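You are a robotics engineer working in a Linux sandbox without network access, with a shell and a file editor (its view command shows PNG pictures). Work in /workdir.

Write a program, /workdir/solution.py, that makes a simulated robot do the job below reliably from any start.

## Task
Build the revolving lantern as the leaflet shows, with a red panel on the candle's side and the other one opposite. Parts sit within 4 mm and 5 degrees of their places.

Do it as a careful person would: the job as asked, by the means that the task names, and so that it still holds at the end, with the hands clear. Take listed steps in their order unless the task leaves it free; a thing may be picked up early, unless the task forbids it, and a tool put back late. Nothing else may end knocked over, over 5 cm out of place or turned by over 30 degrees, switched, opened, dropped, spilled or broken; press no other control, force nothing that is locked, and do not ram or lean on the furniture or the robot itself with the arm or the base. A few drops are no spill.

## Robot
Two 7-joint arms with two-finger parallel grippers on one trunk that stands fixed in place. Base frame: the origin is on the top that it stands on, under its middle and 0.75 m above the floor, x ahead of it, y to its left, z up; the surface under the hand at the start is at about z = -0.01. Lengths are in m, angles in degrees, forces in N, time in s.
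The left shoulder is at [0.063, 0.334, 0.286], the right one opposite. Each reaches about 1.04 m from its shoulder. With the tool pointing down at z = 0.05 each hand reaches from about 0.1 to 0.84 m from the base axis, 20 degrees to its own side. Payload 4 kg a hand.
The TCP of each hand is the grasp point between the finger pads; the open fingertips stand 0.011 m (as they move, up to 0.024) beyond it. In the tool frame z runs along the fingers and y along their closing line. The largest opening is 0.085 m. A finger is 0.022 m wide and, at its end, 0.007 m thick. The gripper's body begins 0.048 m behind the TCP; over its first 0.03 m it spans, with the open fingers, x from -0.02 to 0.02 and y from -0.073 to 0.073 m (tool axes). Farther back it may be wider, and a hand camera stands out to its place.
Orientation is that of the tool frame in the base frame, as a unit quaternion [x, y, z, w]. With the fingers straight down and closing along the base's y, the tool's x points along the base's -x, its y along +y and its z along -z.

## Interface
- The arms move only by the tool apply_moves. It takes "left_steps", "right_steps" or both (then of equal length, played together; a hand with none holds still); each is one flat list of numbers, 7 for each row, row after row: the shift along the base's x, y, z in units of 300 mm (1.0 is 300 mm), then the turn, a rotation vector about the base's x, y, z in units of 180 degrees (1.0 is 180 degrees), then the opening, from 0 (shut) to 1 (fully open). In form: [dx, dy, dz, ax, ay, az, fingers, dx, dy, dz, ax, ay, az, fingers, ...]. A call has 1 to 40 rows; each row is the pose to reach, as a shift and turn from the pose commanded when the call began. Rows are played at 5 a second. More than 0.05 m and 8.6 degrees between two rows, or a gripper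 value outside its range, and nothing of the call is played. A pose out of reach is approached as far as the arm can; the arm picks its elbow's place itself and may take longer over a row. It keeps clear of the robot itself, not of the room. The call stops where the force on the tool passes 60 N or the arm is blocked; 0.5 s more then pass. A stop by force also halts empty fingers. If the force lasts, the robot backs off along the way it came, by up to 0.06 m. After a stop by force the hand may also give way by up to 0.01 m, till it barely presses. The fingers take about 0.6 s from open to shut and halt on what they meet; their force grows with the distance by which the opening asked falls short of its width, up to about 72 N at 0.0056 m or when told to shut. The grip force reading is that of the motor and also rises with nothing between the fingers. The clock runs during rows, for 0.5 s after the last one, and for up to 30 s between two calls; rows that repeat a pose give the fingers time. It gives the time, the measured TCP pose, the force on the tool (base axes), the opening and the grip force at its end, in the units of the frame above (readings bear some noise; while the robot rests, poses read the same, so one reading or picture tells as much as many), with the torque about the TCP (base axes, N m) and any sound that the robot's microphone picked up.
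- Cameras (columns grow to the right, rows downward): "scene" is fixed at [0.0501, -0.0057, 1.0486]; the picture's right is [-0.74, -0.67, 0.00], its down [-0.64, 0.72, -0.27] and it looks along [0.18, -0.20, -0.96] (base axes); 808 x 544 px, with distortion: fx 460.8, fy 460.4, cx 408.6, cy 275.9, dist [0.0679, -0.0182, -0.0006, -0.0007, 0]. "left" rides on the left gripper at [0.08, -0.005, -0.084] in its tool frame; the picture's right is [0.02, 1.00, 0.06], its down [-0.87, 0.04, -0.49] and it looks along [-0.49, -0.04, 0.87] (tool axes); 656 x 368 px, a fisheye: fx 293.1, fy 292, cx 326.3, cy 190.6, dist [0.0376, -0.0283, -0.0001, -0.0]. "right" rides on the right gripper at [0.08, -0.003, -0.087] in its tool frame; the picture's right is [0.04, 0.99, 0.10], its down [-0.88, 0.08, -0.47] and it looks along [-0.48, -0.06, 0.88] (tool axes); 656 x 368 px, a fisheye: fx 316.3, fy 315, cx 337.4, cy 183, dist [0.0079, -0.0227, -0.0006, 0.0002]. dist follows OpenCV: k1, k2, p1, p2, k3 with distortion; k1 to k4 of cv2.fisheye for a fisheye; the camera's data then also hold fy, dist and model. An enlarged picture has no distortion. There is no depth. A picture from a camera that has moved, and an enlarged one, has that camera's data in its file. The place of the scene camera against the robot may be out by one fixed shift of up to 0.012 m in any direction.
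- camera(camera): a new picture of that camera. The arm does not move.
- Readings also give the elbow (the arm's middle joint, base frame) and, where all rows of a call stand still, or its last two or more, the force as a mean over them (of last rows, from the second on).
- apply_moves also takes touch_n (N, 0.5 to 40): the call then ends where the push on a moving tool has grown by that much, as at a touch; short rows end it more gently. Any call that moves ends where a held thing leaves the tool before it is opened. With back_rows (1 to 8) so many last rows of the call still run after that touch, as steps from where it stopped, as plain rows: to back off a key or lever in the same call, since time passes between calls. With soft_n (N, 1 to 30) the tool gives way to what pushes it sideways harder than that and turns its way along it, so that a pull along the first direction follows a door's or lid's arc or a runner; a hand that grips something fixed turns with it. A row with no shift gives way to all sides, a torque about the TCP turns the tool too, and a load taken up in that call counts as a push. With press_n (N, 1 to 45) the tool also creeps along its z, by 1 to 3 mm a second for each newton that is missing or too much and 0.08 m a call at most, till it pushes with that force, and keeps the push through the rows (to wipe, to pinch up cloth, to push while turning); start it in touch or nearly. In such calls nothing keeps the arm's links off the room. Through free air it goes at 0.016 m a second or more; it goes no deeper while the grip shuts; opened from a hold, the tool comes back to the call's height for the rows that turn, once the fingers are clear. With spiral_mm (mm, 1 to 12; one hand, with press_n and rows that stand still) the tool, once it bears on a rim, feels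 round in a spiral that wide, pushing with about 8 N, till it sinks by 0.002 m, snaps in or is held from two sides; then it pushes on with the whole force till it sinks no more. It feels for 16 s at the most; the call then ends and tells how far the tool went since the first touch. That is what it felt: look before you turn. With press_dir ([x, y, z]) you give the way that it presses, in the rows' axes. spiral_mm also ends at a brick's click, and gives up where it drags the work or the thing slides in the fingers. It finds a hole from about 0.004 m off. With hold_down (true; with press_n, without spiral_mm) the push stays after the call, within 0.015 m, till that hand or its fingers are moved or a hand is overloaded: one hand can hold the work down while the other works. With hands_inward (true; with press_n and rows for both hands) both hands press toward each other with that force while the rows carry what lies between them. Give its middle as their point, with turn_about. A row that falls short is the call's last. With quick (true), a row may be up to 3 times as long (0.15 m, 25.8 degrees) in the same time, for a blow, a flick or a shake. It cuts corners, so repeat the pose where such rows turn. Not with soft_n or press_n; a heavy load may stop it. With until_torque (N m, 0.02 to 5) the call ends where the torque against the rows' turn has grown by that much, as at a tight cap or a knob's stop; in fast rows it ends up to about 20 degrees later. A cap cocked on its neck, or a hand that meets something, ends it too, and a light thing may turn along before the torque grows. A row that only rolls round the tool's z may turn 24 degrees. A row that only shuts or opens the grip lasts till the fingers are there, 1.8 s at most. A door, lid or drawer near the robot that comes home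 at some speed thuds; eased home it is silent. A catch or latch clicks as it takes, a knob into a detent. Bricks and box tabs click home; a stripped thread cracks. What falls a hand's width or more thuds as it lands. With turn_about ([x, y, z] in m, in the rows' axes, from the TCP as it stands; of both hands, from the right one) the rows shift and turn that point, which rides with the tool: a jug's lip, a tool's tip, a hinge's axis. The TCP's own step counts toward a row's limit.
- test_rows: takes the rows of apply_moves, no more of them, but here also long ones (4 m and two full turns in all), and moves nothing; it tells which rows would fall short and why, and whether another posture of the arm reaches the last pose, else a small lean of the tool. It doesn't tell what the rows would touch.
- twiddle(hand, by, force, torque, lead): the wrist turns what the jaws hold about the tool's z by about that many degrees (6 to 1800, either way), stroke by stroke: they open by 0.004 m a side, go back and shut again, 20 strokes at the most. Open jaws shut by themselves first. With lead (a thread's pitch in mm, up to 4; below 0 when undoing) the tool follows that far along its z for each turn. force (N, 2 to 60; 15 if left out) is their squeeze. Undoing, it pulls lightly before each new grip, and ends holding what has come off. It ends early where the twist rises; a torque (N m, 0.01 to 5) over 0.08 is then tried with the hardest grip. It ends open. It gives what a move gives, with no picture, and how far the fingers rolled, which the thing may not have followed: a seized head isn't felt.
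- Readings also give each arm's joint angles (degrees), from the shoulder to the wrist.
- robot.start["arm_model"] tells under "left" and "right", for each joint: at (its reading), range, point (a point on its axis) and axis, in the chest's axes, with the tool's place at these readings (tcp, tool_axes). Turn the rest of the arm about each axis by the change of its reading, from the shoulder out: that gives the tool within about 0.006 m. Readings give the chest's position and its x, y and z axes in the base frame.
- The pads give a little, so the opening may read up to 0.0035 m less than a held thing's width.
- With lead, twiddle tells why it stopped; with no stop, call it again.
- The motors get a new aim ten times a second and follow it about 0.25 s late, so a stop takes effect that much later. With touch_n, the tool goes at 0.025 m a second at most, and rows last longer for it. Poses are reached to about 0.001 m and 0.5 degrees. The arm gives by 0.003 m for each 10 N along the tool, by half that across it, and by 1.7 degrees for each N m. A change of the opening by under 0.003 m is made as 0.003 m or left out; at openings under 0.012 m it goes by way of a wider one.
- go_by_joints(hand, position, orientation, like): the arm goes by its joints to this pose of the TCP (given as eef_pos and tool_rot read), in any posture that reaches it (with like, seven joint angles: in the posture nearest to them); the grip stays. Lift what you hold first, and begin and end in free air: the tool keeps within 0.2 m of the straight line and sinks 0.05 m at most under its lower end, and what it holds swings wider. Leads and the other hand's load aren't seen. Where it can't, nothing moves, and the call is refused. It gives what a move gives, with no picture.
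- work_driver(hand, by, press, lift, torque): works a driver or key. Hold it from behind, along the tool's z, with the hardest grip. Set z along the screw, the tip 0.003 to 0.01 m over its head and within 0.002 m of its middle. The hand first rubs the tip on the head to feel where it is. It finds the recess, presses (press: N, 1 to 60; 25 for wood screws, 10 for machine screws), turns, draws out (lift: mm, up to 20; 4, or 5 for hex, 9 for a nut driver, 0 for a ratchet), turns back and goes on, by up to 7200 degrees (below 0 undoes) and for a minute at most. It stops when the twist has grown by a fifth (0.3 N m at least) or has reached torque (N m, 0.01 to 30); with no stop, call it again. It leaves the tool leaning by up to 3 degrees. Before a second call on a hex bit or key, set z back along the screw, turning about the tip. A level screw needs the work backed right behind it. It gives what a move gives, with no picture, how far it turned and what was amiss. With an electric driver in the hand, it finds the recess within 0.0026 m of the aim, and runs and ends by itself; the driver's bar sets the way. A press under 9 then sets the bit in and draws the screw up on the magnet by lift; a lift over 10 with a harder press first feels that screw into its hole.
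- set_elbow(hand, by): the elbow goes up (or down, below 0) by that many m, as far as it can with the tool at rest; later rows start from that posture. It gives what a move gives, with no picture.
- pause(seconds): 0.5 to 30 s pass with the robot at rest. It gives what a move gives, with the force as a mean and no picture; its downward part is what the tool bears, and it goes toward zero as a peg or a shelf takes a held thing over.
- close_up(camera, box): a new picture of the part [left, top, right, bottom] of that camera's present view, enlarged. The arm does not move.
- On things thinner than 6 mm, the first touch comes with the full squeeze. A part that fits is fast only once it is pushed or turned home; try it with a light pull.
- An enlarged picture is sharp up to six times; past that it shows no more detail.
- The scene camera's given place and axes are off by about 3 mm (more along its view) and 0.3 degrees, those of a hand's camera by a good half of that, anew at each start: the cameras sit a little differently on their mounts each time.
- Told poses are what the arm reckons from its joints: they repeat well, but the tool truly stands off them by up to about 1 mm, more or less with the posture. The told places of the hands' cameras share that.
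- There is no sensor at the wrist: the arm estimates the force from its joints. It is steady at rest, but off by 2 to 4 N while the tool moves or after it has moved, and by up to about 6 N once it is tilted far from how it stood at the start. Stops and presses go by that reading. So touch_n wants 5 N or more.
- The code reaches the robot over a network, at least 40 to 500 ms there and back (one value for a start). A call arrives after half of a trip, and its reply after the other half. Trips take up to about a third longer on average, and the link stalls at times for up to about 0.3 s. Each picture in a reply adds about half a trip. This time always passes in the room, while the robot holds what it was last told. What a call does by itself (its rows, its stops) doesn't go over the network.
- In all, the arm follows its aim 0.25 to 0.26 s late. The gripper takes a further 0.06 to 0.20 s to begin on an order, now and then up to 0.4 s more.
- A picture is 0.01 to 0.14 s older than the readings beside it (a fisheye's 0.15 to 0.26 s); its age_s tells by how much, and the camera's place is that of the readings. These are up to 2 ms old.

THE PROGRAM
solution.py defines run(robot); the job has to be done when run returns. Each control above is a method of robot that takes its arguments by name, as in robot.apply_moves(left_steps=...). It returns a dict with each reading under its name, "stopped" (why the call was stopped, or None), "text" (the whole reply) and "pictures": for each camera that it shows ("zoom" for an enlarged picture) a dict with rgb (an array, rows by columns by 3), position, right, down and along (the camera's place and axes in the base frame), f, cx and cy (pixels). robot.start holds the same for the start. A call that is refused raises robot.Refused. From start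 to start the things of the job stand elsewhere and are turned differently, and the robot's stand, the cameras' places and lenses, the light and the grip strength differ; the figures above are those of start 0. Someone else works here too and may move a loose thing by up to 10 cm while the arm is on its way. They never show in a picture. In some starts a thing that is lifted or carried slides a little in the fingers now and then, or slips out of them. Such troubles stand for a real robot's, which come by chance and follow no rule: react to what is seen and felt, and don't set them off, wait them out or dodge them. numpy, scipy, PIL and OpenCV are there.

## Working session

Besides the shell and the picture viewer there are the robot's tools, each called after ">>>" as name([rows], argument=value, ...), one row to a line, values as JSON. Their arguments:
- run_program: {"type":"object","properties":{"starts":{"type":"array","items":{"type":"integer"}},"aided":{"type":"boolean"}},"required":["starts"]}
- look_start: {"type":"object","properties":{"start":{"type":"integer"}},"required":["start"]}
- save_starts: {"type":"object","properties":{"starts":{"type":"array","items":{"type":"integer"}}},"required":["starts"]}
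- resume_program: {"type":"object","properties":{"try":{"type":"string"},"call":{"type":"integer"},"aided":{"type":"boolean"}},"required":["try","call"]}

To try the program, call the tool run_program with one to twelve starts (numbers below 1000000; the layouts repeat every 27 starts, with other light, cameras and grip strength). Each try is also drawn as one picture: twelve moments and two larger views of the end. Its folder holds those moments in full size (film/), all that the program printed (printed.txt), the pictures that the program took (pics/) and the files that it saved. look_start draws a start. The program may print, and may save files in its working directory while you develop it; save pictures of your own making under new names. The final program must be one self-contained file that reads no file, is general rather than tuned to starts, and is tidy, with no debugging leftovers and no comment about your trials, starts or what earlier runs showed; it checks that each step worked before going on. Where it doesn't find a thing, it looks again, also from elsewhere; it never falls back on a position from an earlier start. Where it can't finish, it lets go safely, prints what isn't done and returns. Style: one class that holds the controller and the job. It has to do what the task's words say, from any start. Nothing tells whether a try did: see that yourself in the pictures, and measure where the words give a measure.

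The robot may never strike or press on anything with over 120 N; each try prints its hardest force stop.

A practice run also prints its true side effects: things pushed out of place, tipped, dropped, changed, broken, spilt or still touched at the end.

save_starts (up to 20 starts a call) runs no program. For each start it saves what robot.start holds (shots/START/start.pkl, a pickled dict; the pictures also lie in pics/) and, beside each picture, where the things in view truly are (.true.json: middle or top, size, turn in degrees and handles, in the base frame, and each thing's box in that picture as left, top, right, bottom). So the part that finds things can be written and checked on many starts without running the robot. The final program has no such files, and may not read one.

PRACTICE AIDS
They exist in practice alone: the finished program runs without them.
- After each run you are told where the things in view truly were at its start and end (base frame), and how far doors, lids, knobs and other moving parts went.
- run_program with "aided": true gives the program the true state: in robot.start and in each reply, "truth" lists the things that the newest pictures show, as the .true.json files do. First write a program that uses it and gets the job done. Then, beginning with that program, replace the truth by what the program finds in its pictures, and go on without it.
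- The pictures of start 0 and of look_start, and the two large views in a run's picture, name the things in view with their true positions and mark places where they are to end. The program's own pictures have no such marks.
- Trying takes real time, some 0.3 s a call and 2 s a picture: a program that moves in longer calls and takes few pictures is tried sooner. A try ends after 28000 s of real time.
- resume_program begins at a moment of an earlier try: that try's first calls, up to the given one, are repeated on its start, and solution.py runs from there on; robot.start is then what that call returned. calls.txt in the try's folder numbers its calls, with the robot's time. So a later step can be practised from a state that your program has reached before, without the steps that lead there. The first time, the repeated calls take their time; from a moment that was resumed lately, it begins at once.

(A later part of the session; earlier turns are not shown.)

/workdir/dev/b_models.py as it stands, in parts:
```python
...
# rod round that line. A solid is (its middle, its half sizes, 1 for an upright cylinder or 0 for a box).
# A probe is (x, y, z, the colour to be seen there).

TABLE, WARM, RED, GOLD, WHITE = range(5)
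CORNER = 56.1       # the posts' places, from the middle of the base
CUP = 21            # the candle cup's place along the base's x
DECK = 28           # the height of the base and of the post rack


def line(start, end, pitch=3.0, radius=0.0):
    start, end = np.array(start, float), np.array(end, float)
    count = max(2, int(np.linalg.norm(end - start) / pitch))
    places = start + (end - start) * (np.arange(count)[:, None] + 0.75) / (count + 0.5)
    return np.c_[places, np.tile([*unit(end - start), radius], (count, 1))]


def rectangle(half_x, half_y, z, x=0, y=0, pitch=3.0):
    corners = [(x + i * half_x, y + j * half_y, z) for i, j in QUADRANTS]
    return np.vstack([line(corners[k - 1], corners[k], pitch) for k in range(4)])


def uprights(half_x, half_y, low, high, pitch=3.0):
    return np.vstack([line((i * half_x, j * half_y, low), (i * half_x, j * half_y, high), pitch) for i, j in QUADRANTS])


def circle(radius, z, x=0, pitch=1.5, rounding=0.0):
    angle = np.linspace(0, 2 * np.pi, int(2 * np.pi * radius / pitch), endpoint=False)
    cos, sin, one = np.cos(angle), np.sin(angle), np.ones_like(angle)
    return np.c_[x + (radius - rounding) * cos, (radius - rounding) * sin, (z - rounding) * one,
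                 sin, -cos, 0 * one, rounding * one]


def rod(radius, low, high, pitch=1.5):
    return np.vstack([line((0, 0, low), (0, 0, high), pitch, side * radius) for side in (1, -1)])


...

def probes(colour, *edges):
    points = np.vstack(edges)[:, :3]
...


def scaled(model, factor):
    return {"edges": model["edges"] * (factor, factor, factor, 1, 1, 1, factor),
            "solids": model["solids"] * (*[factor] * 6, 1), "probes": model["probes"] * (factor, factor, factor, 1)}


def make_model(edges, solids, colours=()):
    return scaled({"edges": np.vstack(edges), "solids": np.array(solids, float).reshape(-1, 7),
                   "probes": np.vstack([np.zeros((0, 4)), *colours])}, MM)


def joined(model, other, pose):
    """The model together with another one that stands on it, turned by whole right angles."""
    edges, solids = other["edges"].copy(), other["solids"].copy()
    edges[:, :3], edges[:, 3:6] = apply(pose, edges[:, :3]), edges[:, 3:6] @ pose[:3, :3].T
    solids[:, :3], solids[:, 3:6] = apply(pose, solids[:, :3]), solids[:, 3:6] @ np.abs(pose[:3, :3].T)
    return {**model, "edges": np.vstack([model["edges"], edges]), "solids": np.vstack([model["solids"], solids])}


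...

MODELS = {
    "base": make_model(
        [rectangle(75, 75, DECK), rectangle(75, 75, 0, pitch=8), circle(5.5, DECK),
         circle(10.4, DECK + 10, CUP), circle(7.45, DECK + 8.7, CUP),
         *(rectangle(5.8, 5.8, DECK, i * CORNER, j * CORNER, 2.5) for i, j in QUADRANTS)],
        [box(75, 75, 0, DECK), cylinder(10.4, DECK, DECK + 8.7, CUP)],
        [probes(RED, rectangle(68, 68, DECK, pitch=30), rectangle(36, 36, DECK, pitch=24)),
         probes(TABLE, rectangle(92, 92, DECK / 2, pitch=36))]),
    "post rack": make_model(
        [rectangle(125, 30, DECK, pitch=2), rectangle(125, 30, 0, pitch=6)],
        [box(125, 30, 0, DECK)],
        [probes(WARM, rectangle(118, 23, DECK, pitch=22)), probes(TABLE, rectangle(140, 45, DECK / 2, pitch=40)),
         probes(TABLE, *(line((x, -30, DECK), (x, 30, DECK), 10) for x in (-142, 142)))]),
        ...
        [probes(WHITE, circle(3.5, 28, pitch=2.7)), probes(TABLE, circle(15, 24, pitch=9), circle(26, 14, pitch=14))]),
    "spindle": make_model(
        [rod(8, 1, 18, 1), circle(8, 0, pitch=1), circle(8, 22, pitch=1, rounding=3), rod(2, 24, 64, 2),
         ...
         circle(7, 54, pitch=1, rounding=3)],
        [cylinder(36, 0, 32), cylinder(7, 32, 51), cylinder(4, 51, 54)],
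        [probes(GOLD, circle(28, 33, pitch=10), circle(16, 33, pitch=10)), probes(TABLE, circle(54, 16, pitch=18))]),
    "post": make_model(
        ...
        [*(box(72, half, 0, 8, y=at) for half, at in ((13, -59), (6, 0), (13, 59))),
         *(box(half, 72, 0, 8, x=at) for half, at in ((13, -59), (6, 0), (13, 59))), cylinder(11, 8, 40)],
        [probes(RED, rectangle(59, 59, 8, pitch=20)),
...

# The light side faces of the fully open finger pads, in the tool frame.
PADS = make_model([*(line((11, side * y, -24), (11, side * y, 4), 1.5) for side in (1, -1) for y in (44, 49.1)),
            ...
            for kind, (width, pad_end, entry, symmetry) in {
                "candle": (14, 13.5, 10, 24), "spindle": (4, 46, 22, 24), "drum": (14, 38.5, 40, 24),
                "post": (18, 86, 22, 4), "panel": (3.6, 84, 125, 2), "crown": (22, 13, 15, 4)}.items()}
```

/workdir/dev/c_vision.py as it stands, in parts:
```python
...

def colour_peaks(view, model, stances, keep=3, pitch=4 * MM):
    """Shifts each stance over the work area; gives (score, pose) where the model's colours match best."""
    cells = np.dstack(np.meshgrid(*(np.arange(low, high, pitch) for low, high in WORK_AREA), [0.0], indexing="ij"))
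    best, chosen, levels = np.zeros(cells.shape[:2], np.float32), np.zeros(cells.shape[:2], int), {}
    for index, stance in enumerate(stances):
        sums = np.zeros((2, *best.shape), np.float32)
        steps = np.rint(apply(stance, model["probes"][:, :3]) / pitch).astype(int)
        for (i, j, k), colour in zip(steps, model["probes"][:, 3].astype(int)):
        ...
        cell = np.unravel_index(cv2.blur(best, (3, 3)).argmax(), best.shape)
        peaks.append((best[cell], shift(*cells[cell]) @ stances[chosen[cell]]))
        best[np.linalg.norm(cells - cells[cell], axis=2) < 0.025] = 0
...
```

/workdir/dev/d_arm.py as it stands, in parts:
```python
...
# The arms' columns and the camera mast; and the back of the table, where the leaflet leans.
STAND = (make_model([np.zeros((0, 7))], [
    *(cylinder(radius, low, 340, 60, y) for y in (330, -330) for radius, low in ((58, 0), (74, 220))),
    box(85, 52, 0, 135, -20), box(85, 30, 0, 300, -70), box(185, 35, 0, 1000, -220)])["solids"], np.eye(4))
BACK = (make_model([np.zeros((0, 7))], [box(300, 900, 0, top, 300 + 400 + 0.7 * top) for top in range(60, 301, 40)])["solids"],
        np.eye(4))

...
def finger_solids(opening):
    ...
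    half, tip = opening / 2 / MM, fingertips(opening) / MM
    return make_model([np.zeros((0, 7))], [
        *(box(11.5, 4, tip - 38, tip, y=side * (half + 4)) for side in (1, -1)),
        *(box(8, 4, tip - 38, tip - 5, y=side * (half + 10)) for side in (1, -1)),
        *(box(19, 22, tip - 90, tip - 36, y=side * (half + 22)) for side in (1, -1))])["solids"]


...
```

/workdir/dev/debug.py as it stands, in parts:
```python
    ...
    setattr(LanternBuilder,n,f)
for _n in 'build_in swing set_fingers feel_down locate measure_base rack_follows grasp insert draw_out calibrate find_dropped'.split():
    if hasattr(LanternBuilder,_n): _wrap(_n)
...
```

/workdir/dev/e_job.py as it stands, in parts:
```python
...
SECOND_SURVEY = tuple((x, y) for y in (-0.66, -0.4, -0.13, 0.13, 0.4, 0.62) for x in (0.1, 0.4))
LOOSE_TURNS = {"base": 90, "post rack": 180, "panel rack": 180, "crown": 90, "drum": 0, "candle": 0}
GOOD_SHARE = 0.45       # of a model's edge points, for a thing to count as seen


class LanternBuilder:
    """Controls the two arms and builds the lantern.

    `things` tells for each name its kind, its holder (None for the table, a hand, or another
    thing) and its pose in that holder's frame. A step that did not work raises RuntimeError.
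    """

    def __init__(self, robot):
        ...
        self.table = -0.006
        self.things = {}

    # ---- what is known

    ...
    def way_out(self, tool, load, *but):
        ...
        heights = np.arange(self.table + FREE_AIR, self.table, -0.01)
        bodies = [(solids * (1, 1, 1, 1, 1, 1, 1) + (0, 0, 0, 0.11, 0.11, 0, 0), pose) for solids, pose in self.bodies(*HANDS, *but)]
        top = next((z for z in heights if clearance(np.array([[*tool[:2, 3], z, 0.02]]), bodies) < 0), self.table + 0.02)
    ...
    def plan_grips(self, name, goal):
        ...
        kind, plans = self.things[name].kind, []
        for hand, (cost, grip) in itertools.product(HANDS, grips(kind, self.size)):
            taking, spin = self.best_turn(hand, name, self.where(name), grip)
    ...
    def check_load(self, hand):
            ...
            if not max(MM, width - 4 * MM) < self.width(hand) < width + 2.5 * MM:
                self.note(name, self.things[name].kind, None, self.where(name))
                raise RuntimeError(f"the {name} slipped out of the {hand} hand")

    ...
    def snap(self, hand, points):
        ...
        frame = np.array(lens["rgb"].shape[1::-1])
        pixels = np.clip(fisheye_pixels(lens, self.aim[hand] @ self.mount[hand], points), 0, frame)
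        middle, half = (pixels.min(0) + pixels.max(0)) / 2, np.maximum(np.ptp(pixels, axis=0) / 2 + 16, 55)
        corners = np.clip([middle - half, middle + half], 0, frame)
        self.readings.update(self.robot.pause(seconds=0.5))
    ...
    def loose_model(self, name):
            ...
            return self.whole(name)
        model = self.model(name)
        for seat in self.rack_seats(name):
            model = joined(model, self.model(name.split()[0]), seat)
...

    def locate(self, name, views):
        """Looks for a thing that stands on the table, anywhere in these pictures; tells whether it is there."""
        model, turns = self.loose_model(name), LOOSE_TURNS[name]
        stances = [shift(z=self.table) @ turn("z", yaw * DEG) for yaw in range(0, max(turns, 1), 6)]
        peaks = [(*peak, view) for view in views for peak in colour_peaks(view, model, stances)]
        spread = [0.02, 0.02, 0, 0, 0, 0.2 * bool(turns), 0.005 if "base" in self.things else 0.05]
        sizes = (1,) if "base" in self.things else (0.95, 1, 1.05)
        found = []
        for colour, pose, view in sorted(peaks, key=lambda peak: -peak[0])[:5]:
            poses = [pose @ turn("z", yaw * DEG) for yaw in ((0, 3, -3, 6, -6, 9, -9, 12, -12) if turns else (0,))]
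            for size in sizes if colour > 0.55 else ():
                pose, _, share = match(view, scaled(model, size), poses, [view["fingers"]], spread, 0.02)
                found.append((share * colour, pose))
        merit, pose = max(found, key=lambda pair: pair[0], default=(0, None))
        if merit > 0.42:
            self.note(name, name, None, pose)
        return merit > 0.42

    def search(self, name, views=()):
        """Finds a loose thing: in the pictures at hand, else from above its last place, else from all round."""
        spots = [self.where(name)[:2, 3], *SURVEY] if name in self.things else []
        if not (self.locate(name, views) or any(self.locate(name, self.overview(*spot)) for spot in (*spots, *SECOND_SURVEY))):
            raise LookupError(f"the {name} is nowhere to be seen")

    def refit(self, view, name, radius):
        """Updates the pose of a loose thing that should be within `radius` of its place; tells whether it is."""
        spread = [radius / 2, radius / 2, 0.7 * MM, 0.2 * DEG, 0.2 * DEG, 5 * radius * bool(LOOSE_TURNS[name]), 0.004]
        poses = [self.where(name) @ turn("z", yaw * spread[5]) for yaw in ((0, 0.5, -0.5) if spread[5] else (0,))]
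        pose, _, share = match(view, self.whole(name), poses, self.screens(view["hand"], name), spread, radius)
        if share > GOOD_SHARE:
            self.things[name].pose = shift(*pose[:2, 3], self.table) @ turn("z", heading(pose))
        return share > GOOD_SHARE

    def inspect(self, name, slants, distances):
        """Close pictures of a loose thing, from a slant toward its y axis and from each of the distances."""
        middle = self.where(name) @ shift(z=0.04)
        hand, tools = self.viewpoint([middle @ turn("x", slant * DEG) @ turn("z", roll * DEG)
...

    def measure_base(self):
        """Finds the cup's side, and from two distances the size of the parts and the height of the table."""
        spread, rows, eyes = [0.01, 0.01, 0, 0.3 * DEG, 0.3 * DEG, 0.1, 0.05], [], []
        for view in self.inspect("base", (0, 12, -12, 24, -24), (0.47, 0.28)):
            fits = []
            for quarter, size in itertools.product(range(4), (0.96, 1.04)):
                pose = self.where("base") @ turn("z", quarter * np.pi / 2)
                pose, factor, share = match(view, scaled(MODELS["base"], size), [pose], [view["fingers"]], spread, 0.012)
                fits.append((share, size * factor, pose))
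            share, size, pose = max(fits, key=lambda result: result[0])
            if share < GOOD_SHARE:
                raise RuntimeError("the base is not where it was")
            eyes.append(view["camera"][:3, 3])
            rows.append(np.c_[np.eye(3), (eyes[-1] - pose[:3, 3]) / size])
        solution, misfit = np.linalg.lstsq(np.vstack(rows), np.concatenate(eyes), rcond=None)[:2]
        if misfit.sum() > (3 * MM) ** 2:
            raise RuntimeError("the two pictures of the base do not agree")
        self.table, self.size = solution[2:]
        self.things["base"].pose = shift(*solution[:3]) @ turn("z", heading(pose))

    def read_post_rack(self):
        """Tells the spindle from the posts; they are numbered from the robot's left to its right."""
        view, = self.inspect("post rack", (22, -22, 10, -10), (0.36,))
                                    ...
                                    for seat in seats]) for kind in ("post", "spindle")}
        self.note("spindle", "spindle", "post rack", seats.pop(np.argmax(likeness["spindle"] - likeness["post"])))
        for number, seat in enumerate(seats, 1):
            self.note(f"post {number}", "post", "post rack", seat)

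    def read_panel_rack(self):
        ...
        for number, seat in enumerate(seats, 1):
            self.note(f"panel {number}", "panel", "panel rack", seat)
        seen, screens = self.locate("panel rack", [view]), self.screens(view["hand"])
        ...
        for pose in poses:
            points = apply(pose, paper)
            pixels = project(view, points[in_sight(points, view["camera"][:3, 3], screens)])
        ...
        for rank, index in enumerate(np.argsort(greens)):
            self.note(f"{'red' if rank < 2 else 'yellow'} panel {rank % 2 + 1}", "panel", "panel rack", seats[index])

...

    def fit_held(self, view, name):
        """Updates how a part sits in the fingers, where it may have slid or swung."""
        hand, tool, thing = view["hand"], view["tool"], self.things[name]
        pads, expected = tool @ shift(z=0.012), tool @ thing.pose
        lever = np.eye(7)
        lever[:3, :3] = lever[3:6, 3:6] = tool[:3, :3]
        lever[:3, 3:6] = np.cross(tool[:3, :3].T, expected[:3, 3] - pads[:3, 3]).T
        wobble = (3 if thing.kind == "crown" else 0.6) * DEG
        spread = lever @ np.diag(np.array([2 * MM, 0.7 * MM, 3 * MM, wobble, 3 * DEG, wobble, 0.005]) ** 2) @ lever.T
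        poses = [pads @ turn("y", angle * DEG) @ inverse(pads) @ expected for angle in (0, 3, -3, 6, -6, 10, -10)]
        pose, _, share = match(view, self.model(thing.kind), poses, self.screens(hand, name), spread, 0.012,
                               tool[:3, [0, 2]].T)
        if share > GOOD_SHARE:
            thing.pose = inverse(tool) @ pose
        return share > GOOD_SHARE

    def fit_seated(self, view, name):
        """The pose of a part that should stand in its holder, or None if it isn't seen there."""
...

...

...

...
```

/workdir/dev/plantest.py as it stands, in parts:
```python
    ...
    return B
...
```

View /workdir/tmp/a.png

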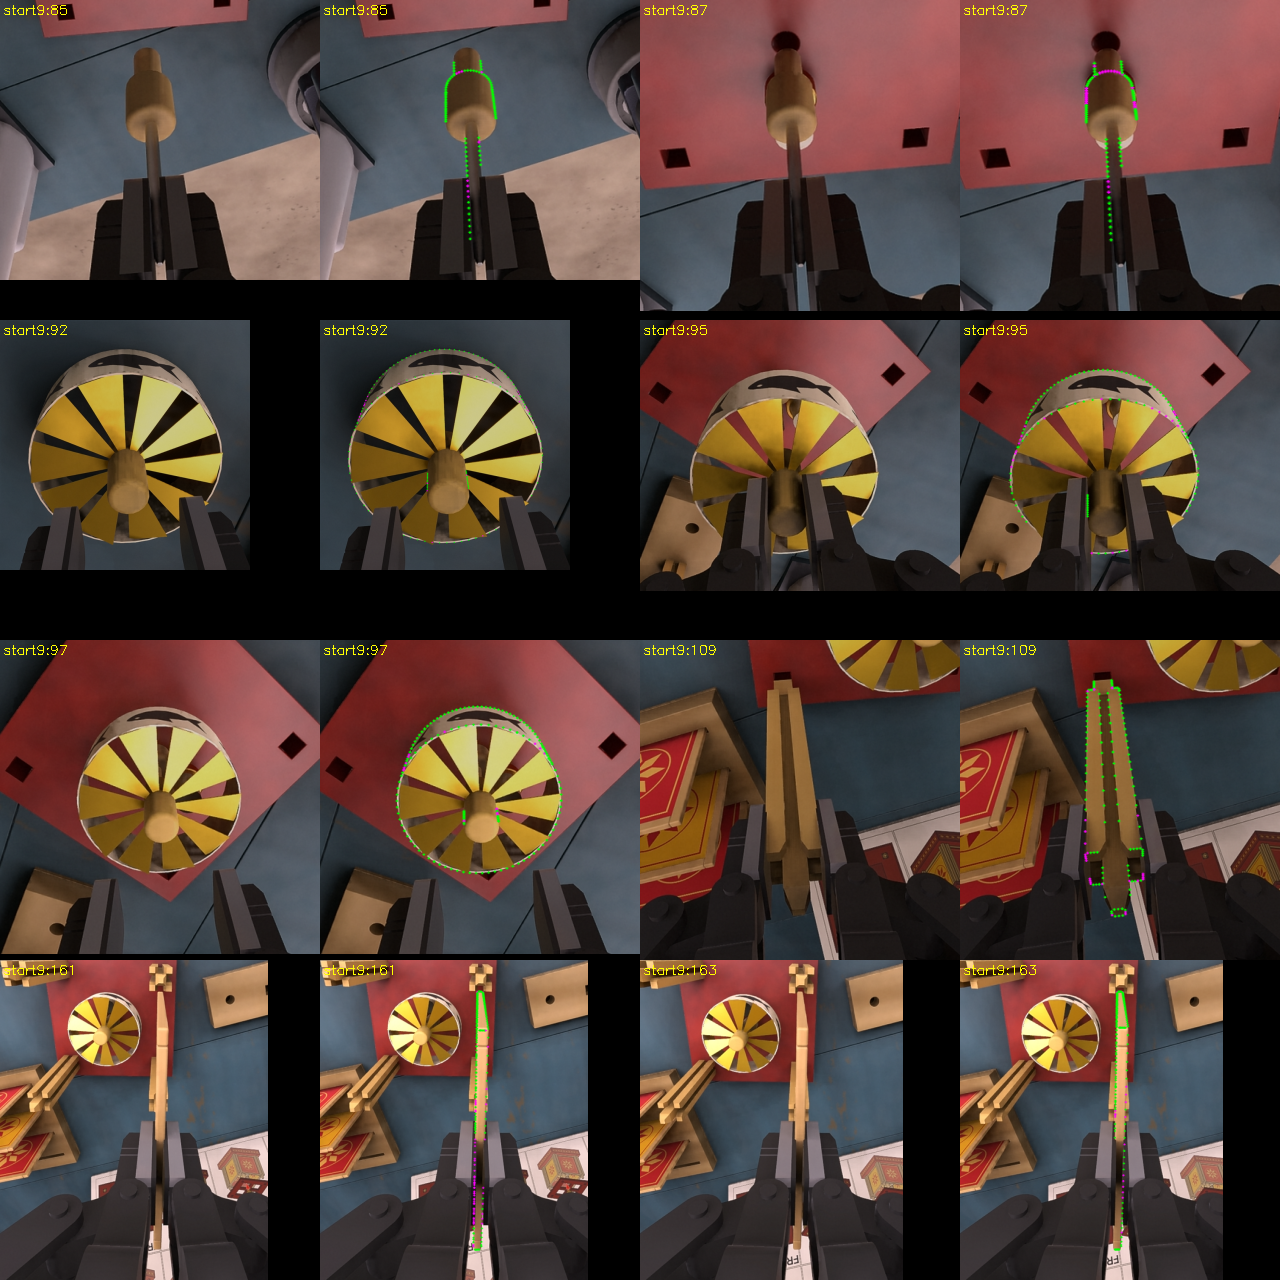

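```bash
cd /workdir && cp -r dev dev_bak015 && cat > tmp/ed.py <<'E'
import re
def sub(f,a,b,n=1):
    s=open('/workdir/dev/'+f).read();assert s.count(a)>=1,('missing',a[:60]);assert n==0 or s.count(a)==n,('many',a[:60],s.count(a));open('/workdir/dev/'+f,'w').write(s.replace(a,b))
def method(name,new,f='e_job.py',indent='    '):
    s=open('/workdir/dev/'+f).read()
    m=re.search(rf'^{indent}def {name}\(.*?(?=^\n+(?:{indent})?[^ \n]|\Z)',s,re.S|re.M);assert m,name
    open('/workdir/dev/'+f,'w').write(s[:m.start()]+(new.strip('\n')+'\n' if new else '')+(s[m.end():] if new else s[m.end():].lstrip('\n')))
def func(f,name,new): method(name,new,f,'')
E
cat > tmp/e1.py <<'E'
exec(open('/workdir/tmp/ed.py').read())
s=open('/workdir/dev/b_models.py').read()
a=s.index('def probes(');b=s.index('def joined(')
s=s[:a]+'''def scaled(model, factor):
    return {"edges": model["edges"] * (factor, factor, factor, 1, 1, 1, factor), "solids": model["solids"] * (*[factor] * 6, 1)}


def make_solids(*solids):
    return np.array(solids) * (*[MM] * 6, 1)


def make_model(edges, solids):
    return scaled({"edges": np.vstack(edges), "solids": np.array(solids)}, MM)


'''+s[b:]
s=s.replace('return {**model, "edges"','return {"edges"')
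a=s.index('MODELS = {');b=s.index('    "spindle": make_model(')
s=s[:a]+'''MODELS = {
    "base": make_model(
        [rectangle(75, 75, DECK), rectangle(75, 75, 0, pitch=8), circle(5.5, DECK),
         circle(10.4, DECK + 10, CUP), circle(7.45, DECK + 8.7, CUP),
         *(rectangle(5.8, 5.8, DECK, i * CORNER, j * CORNER, 2.5) for i, j in QUADRANTS)],
        [box(75, 75, 0, DECK), cylinder(10.4, DECK, DECK + 8.7, CUP)]),
    "post rack": make_model([rectangle(125, 30, DECK, pitch=2), rectangle(125, 30, 0, pitch=6)], [box(125, 30, 0, DECK)]),
    "panel rack": make_model([rectangle(65, 80, 24, pitch=2), rectangle(65, 80, 0, pitch=6)], [box(65, 80, 0, 24)]),
    "candle": make_model(
        [rod(7, 1, 30.5, 1), circle(7, 0, pitch=1), circle(7, 31.6, pitch=1), rod(0.6, 32, 35, 0.5)],
        [cylinder(7, 0, 31.6), cylinder(0.6, 31.6, 35.5)]),
'''+s[b:]
s=s.replace('''cylinder(4, 51, 54)],
        [probes(GOLD, circle(28, 33, pitch=10), circle(16, 33, pitch=10)), probes(TABLE, circle(54, 16, pitch=18))]),''','cylinder(4, 51, 54)]),')
a=s.index('cylinder(11, 8, 40)],');b=s.index('# The light side faces')
s=s[:a]+'''cylinder(11, 8, 40)]),
}

'''+s[b:]
s=s.replace('''# A probe is (x, y, z, the colour to be seen there).

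TABLE, WARM, RED, GOLD, WHITE = range(5)
''','\n')
s=s.replace('"drum": (14, 38.5, 40, 24)','"drum": (14, 38.5, 37, 24)')
s=s.rstrip('\n')+'''

TABLE, WARM, RED, GOLD, WHITE = range(5)


def stance(period, colour, inside, outside, pose=np.eye(4)):
    """A way to rest on the table: it looks the same after `period` degrees, with probes (x, y, z, colour) on and round it."""
    probes = [np.c_[edge[:, :3] * MM, np.full(len(edge), shade)] for shade, edges in ((colour, inside), (TABLE, outside))
              for edge in edges]
    return SimpleNamespace(period=period, probes=np.vstack(probes), pose=pose)


def lying(middle, height):
    return shift(-middle * MM, 0, height * MM) @ turn("y", np.pi / 2)


STANCES = {
    "base": [stance(90, RED, [rectangle(68, 68, DECK, pitch=30), rectangle(36, 36, DECK, pitch=24)],
                    [rectangle(92, 92, 14, pitch=36)])],
    "post rack": [stance(180, WARM, [rectangle(118, 23, DECK, pitch=22)],
                         [rectangle(140, 45, 14, pitch=40), *(line((x, -30, DECK), (x, 30, DECK), 10) for x in (-142, 142))])],
    "panel rack": [stance(180, WARM, [rectangle(59, 73, 24, pitch=22)], [rectangle(80, 95, 12, pitch=28)])],
    "crown": [stance(90, RED, [rectangle(59, 59, 8, pitch=20)],
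                     [rectangle(84, 84, 4, pitch=40), *(rectangle(8, 8, 4, 28 * i, 28 * j, 16) for i, j in QUADRANTS)])],
    "drum": [stance(0, GOLD, [circle(28, 33, pitch=10), circle(16, 33, pitch=10)], [circle(54, 16, pitch=18)])],
    "candle": [stance(0, WHITE, [circle(3.5, 32, pitch=2.7)], [circle(15, 26, pitch=9), circle(26, 16, pitch=14)]),
               stance(360, WHITE, [rectangle(11, 2, 14)], [rectangle(26, 16, 7, pitch=8)], lying(16, 7))],
    "spindle": [stance(360, WARM, [rectangle(8, 4, 14, pitch=4), line((-30, 0, 12), (-12, 0, 12))],
                       [rectangle(46, 17, 8, 4, pitch=9), rectangle(14, 8, 8, 34, pitch=9)], lying(11, 8))],
    "post": [stance(360, WARM, [rectangle(50, 5, 18, pitch=8)], [rectangle(84, 21, 9, pitch=14)], lying(52, 9))],
}
'''
open('/workdir/dev/b_models.py','w').write(s)

sub('d_arm.py','''STAND = (make_model([np.zeros((0, 7))], [
    *(cylinder(radius, low, 340, 60, y) for y in (330, -330) for radius, low in ((58, 0), (74, 220))),
    box(85, 52, 0, 135, -20), box(85, 30, 0, 300, -70), box(185, 35, 0, 1000, -220)])["solids"], np.eye(4))
BACK = (make_model([np.zeros((0, 7))], [box(300, 900, 0, top, 300 + 400 + 0.7 * top) for top in range(60, 301, 40)])["solids"],
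        np.eye(4))''','''STAND = (make_solids(*(cylinder(radius, low, 340, 60, y) for y in (330, -330) for radius, low in ((58, 0), (74, 220))),
                     box(85, 52, 0, 135, -20), box(85, 30, 0, 300, -70), box(185, 35, 0, 1000, -220)), np.eye(4))
BACK = (make_solids(*(box(300, 900, 0, top, 700 + 0.7 * top) for top in range(60, 301, 40))), np.eye(4))''')
sub('d_arm.py','return make_model([np.zeros((0, 7))], [','return make_solids(')
sub('d_arm.py','for side in (1, -1))])["solids"]','for side in (1, -1)))')
func('d_arm.py','grips','''
def grips(kind, size, upright):
    """The tool poses, in a part's frame, in which it can be held, each with a cost.

    The tool may lean about the fingers' closing line, which brings near and far places into reach,
    and lets it stand up a part that lies.
    """
    handling = HANDLING[kind]
    for tilt in np.array([0, 12, -12, 24, -24, 36, -36, 46, -46, 54, -54] if upright else [36, -36, 46, -46, 56, -56]) * DEG:
        aside = (10 if upright else -3) * MM * np.sin(tilt)
        height = handling.pad_end * size + 11 * MM * abs(np.sin(tilt)) - aside * np.sin(tilt)
        grip = shift(z=height) @ DOWN @ turn("y", tilt) @ shift(aside, 0, -fingertips(handling.width * size))
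        yield 3 * tilt ** 2, grip
        if kind == "panel" and tilt:
            yield 3 * tilt ** 2 + 1, shift(np.sign(tilt) * 17 * MM) @ grip
        if kind == "crown":
            yield from ((3 * tilt ** 2, turn("z", yaw * DEG) @ grip) for yaw in (30, 60))
''')
sub('c_vision.py','def colour_peaks(view, model, stances,','def colour_peaks(view, probes, poses,')
sub('c_vision.py',"Shifts each stance over the work area; gives (score, pose) where the model's colours","Shifts each pose over the work area; gives (score, pose) where the probes' colours")
sub('c_vision.py','for index, stance in enumerate(stances)','for index, pose in enumerate(poses)')
sub('c_vision.py','apply(stance, ','apply(pose, ')
sub('c_vision.py','model["probes"]','probes',0)
sub('c_vision.py','stances[chosen[cell]]','poses[chosen[cell]]')

J='e_job.py'
sub(J,'''LOOSE_TURNS = {"base": 90, "post rack": 180, "panel rack": 180, "crown": 90, "drum": 0, "candle": 0}
''','')
sub(J,'''

class LanternBuilder:''','''

def kind_of(name):
    """Things that are alike bear a number: "post 3" is a post, and "red panel 1" a panel."""
    return name.split()[-2] if name[-1].isdigit() else name


class LanternBuilder:''')
sub(J,'''thing) and its pose in that holder's frame. A step''','''thing) and its pose in that holder's frame; a lost part is left out. A step''')
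method('note','''
    def note(self, name, holder, pose):
        self.things[name] = SimpleNamespace(kind=kind_of(name), holder=holder, pose=pose)

    def lose(self, name, trouble):
        self.last_seen[name] = self.where(name)
        del self.things[name]
        raise RuntimeError(trouble)
''')
sub(J,"        self.things = {}\n","        self.things = {}\n        self.last_seen = {}\n")
sub(J,'(solids * (1, 1, 1, 1, 1, 1, 1) + (0','(solids + (0')
sub(J,'grips(kind, self.size))','grips(kind, self.size, lean(self.where(name)) < 45 * DEG))')
sub(J,'''                self.note(name, self.things[name].kind, None, self.where(name))
                raise RuntimeError(f"the {name} slipped out of the {hand} hand")''','''                self.lose(name, f"the {name} slipped out of the {hand} hand")''')
sub(J,'''        pixels = np.clip(fisheye_pixels(lens, self.aim[hand] @ self.mount[hand], points), 0, frame)
        middle, half = (pixels.min(0) + pixels.max(0)) / 2, np.maximum(np.ptp(pixels, axis=0) / 2 + 16, 55)
''','''        camera = self.aim[hand] @ self.mount[hand]
        pixels = np.clip(fisheye_pixels(lens, camera, points), 0, frame)
        least = max(55, 0.05 * lens["f"] / np.linalg.norm(points.mean(0) - camera[:3, 3]))
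        middle, half = (pixels.min(0) + pixels.max(0)) / 2, np.maximum(np.ptp(pixels, axis=0) / 2 + 16, least)
''')
sub(J,'''        model = self.model(name)
        for seat''','''        model = self.model(kind_of(name))
        for seat''')
method('locate','''
    def locate(self, name, views):
        """Looks for a thing that rests on the table, anywhere in these pictures; tells whether it is there."""
        model, found = self.loose_model(name), []
        sizes = (1,) if "base" in self.things else (0.94, 0.97, 1, 1.03, 1.06)
        for way in STANCES.get(kind_of(name), ()):
            turns = [shift(z=self.table) @ turn("z", yaw * DEG) for yaw in range(0, max(way.period, 1), 6)]
            peaks = [(*peak, view) for view in views for peak in colour_peaks(view, way.probes * (*[self.size] * 3, 1), turns)]
            spread = [0.02, 0.02, 0, 0, 0, 0.2 * bool(way.period), 0.005 * len(sizes)]
            for colour, place, view in sorted(peaks, key=lambda peak: -peak[0])[:5]:
                poses = [place @ turn("z", yaw * DEG) @ way.pose
                         for yaw in ((0, 3, -3, 6, -6, 9, -9, 12, -12) if way.period else (0,))]
                for size in sizes if colour > 0.55 else ():
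                    pose, _, share = match(view, scaled(model, size), poses, [view["fingers"]], spread, 0.02)
                    found.append((share * colour, pose))
        merit, pose = max(found, key=lambda pair: pair[0], default=(0, None))
        if merit > 0.42:
            self.note(name, None, pose)
        return merit > 0.42
''')
method('search','''
    def search(self, name, views=()):
        """Finds a loose thing: in the pictures at hand, else from above its last place, else from all round."""
        last = self.where(name) if name in self.things else self.last_seen.get(name)
        spots = SECOND_SURVEY if last is None else (last[:2, 3], *SURVEY, *SECOND_SURVEY)
        if not (self.locate(name, views) or any(self.locate(name, self.overview(*spot)) for spot in spots)):
            raise LookupError(f"the {name} is nowhere to be seen")
''')
method('refit','''
    def refit(self, view, name, radius):
        """Updates the pose of a loose thing that should be within `radius` of its place; tells whether it is."""
        last = self.where(name)
        twist = 0 if name in ("candle", "drum") and lean(last) < 45 * DEG else 5 * radius
        spread = [radius / 2, radius / 2, 0.7 * MM, 0.2 * DEG, 0.2 * DEG, twist, 0.004]
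        poses = [nudged(last, np.array([0, 0, 0, 0, 0, yaw * twist])) for yaw in ((0, 0.5, -0.5) if twist else (0,))]
        pose, _, share = match(view, self.whole(name), poses, self.screens(view["hand"], name), spread, radius)
        if share > GOOD_SHARE:
            self.note(name, None, nudged(last, step_between(last, pose) * (1, 1, 0, 0, 0, 1)))
        return share > GOOD_SHARE
''')
method('measure_base','''
    def measure_base(self):
        """Finds the cup's side, and from two distances the size of the parts and the height of the table."""
        spread, rows, eyes, sides = [0.01, 0.01, 0, 0.3 * DEG, 0.3 * DEG, 0.1, 0.05], [], [], []
        for view in self.inspect("base", (0, 12, -12, 24, -24), (0.47, 0.28)):
            starts = [(size, self.where("base")) for size in np.arange(0.9, 1.11, 0.02)]
            for radius in (0.012, 0.002):
                fits = [(*match(view, scaled(MODELS["base"], size), [pose], [view["fingers"]], spread, radius), size)
                        for size, pose in starts]
                pose, factor, share, size = max(fits, key=lambda result: result[2])
                starts = [(size * factor, pose @ turn("z", yaw * DEG)) for yaw in (0, 90, 180, 270)]
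            if share < 0.6:
                raise RuntimeError("the base is not where it was")
            eyes.append(view["camera"][:3, 3])
            rows.append(np.c_[np.eye(3), (eyes[-1] - pose[:3, 3]) / (size * factor)])
            sides.append(pose[:3, 0])
        solution, misfit = np.linalg.lstsq(np.vstack(rows), np.concatenate(eyes), rcond=None)[:2]
        if misfit.sum() > (3 * MM) ** 2 or sides[0] @ sides[1] < 0.9:
            raise RuntimeError("the two pictures of the base do not agree")
        self.table, self.size = solution[2:]
        self.note("base", None, shift(*solution[:3]) @ turn("z", heading(pose)))
''')
sub(J,'self.note("spindle", "spindle", ','self.note("spindle", ')
sub(J,'{number}", "post", ','{number}", ')
sub(J,'{number}", "panel", ','{number}", ')
sub(J,'+ 1}", "panel", ','+ 1}", ')
sub(J,'self.note(name, thing.kind, ','self.note(name, ',0)
method('fit_held','''
    def fit_held(self, view, name):
        """Updates how a part sits in the fingers, where it may have slid down or swung."""
        hand, tool, thing = view["hand"], view["tool"], self.things[name]
        pads, expected = tool @ shift(z=0.012), tool @ thing.pose
        lever = np.eye(7)
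        lever[3:6, 3:6] = tool[:3, :3]
        lever[:3, 3:6] = np.cross(tool[:3, :3].T, expected[:3, 3] - pads[:3, 3]).T
        wobble = (3 if thing.kind == "crown" else 0.6) * DEG
        spread = lever @ np.diag(np.array([0.6 * MM, 0.6 * MM, 5 * MM, wobble, 2 * DEG, wobble, 0.008]) ** 2) @ lever.T
        poses = [pads @ turn("y", angle * DEG) @ inverse(pads) @ expected for angle in (0, 3, -3, 6, -6, 10, -10)]
        poses += [shift(z=-drop * MM) @ expected for drop in (6, 12, 18, -6)]
        pose, _, share = match(view, self.model(thing.kind), poses, self.screens(hand, name), spread, 3 * MM,
                               [(0, 0, 1), np.cross(tool[:3, 1], (0, 0, 1))])
        if share > GOOD_SHARE:
            thing.pose = inverse(tool) @ pose
''')
method('fit_seated','''
    def fit_seated(self, view, name):
        """The pose of a part that should stand in its holder; if it isn't seen there, it is lost."""
        kind = self.things[name].kind
        spread = [MM, MM, MM, DEG, DEG, 3 * DEG * (HANDLING[kind].symmetry <= 4), 0.004]
        pose, _, share = match(view, self.model(kind), [self.where(name)], self.screens(view["hand"], name), spread, 3 * MM)
        if share < GOOD_SHARE:
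            self.lose(name, f"the {name} does not stand in the {self.things[name].holder}")
        return pose
''')
sub(J,'''        pose = self.fit_seated(view, name) if thing.holder else None
        pose = self.where(name) if pose is None else pose
''','''        pose = self.fit_seated(view, name) if thing.holder else self.where(name)
''')
method('build_in','''
    def recover(self, name, seats):
        """Looks for a lost part: in the seats, pairs of holder and pose, that it may have fallen into, then on the table."""
        for holder, seat in seats:
            view, = self.inspect(holder, (22, -22, 10, -10), (0.36,))
            if not self.refit(view, holder, 0.015):
                self.search(holder)
                raise RuntimeError(f"the {holder} was not where it had been")
            self.note(name, holder, seat)
            last_seen = self.last_seen[name]
            try:
                self.fit_seated(view, name)
                return
            except RuntimeError:
                self.last_seen[name] = last_seen
        self.search(name)

    def build_in(self, name, seat):
        home = self.things[name]

        def carry():
            if name not in self.things:
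                self.recover(name, [(home.holder, home.pose), ("base", seat)][not home.holder:])
            holder = self.things[name].holder
            if holder != "base":
                self.insert(holder if holder in HANDS else self.take(name, self.where("base") @ seat), name, "base", seat)

        def remedy():
            for hand in HANDS:
                if not self.held_by(hand) and self.opening[hand] == 0:
                    self.set_fingers(hand, self.width(hand) + 0.016)

        self.persist(carry, remedy)
''')
sub(J,'DECK + 36','DECK + 33.5')
sub(J,'tries=4','tries=6')
E
python3 tmp/e1.py && sed -i "s/calibrate find_dropped/calibrate recover take/" dev/debug.py && ./mk.sh && python3 dev/plantest.py 1 4
```

```text
Traceback (most recent call last):
  File "/workdir/dev/plantest.py", line 28, in <module>
    B=from_truth(k);out=[];t0=time.time()
  File "/workdir/dev/plantest.py", line 12, in from_truth
    if g(tn): t=g(tn)[0];B.note(n,n,None,shift(*t['centre'][:2],B.table)@turn('z',(t['yaw']+dy)*DEG))
                         ~~~~~~^^^^^^^^^^^^^^^^^^^^^^^^^^^^^^^^^^^^^^^^^^^^^^^^^^^^^^^^^^^^^^^^^^^^^^
TypeError: LanternBuilder.note() takes 4 positional arguments but 5 were given
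```

```bash
cd /workdir && sed -i -E "s/B.note\(n,n,/B.note(n,/; s/B.note\('post rack','post rack',/B.note('post rack',/; s/B.note\('panel rack','panel rack',/B.note('panel rack',/; s/'spindle','spindle',/'spindle',/; s/\{n\}','post',/{n}',/; s/B.note\(n,'panel',/B.note(n,/; s/B.note\(name,B.things\[name\].kind,/B.note(name,/" dev/plantest.py && python3 dev/plantest.py 1 4; cat dev/loctest.py; cat > dev/sum.py <<'E'
import sys,re,glob
for pat in sys.argv[1:]:
  for d in sorted(glob.glob(f'/workdir/runs/{pat}')):
    out=[];cur=None;sh={}
    for l in open(d+'/log.txt'):
        w=l.split()
        if '=====' in l:
            m=re.search(r'===== (.*) call (\d+)',l);out.append(f"| {''.join(x[:2] for x in m[1].split())}@{m[2]}")
        elif 'fit#' in l:
            m=re.search(r'fit#(\d+) v\d+ (\w+) (.*) share (\S+) size \S+ d \[(.*?)\] \[(.*?)\]',l);dd=[float(x) for x in m[5].split()];rr=[float(x) for x in m[6].split()]
            if m[2] in('fit_held','refit','fit_seated','calibrate'):
                if float(m[4])<0.6: out.append(f'low({m[2][-4:]}#{m[1]} {m[4]})')
                if m[2]!='calibrate' and (max(map(abs,dd))>(2.5 if m[2]!='fit_seated' else 1.5) or max(map(abs,rr[:2]))>2.5): out.append(f'mov({m[2][-4:]}#{m[1]} {" ".join(m[5].split())} r{max(map(abs,rr))})')
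        elif ' feel_down ' in l and '0.0025 ->' in l: out.append(f"{w[2][0]}{float(l.split('->')[1].split()[0])*1000:.1f}")
        elif ' ! ' in l:
            t='!'+' '.join(w[3:])
            if out[-1:]!=[t]: out.append(t)
        elif 'STOP' in l and 'as much as was asked' not in l: out.append('STOP@'+w[0]+l.split(':',1)[1][:32].rstrip())
        elif 'measure_base ->' in l: out.append(f's{w[5]} z{w[7]}')
        elif ' draw_out ' in l: out.append('drawn')
        elif re.match(r'\w*Error|.*Refused',l): out.append(l.strip()[:150])
        if re.match(r' *\d+\.\d ',l): T=w[0]
    print(d.split('/')[-1],T,' '.join(out))
E
python3 dev/sum.py '015*'
```

```text
derived from 5
1 ca:l-36/3.1 sp:l-36/3.3 dr:l-0/0.5 po:l-12/0.2 po:l-12/0.4 po:l-12/0.2 po:l-0/0.1 [r12] re:r-0/0.6 ye:r-0/0.6 ye:r-0/0.6 re:r-0/0.2 cr:r-0/0.5 11
4 ca:l-12/2.0 sp:r-0/0.2 dr:l12/0.6 po:r12/0.3 po:r12/0.1 po:r-0/0.0 po:r-0/0.0 [r-0] re:r-0/0.4 ye:r-0/0.4 ye:r-0/0.4 re:r-12/0.3 cr:r12/0.5 12
exec(open('/workdir/dev/lib.py').read())
_m=match;R=[]
import inspect
def match(*a,**k):
    r=_m(*a,**k);R.append((inspect.stack()[1].frame.f_locals.get('colour'),r[2],r[0]));return r
for run in sys.argv[1:]:
    L=loadrun(os.path.basename(run));V=[getview(L,v['id']) for v in L['views'][:9] if v['camera'][2,3]>0.5];T={t['name']:t for v in V for t in v['truth']}
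    for n,ks in(('post rack',('lantern post','spindle')),('panel rack',('red panel','yellow panel'))):
        T.setdefault(n,dict(centre=np.mean(list({tuple(t['centre']) for v in V for t in v['truth'] if t['name'] in ks}),0)))
    B=blank();print(run)
    for n,tn in TN.items():
        t0=time.time();R.clear();ok=B.locate(n,V)
        if tn not in T: print('  ',n,ok,'no truth');continue
        c=np.array(T[tn]['centre'][:2]);e=lambda P:np.linalg.norm(P[:2,3]-c)*1000
        g=[r for r in R if e(r[2])<8];b=[r for r in R if e(r[2])>=8];f=lambda l:'%.2f*%.2f e%.0f'%(lambda r:(r[0],r[1],e(r[2])))(max(l,key=lambda r:r[0]*r[1])) if l else '-'
        print('  ',n,ok,'good',f(g),len(g),'bad',f(b),len(b),round(time.time()-t0,1))
        if n=='base': B.size=T[tn]['size'][0]/0.15;B.table=T[tn]['foot_top_z'][0]
015_start1 171.1 s0.9372 z0.0103 | ca@33 !the fingers did not shut on the candle as they should low(efit#73 0.17) mov(efit#73 -7.6 -14.9 -0.1 r0.0) !the candle was not where it had been !no hand can carry the candle to its place RuntimeError: no hand can carry the candle to its place
015_start4 161.2 s1.0539 z-0.0089 | ca@31 low(efit#68 0.52) low(held#69 0.57) mov(held#71 -0.7 0.3 3.4 r1.9) l5.1 !the candle stopped 5 mm short of its seat low(held#73 0.58) mov(held#73 -0.2 3.3 1.2 r3.0) l17.4 !the candle stopped 17 mm short of its seat low(held#77 0.55) l18.0 !the candle stopped 18 mm short of its seat l18.0 !the candle stopped 18 mm short of its seat RuntimeError: the candle stopped 18 mm short of its seat
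015_start9 477.0 s1.0557 z-0.0067 | ca@32 low(held#70 0.50) low(held#72 0.57) l0.2 | sp@59 l1.3 | po1@118 l2.1 | po2@149 l1.4 | po3@179 mov(held#137 0.4 0.2 -4.2 r0.2) l1.9 | po4@208 l1.5 | yepa2@238 mov(held#161 -0.4 -0.2 -7.9 r0.1) r1.1 | repa2@266 STOP@470.5 the held thing left the tool; t !the red panel 2 slipped out of the right hand KeyError: 'red panel 2'
```

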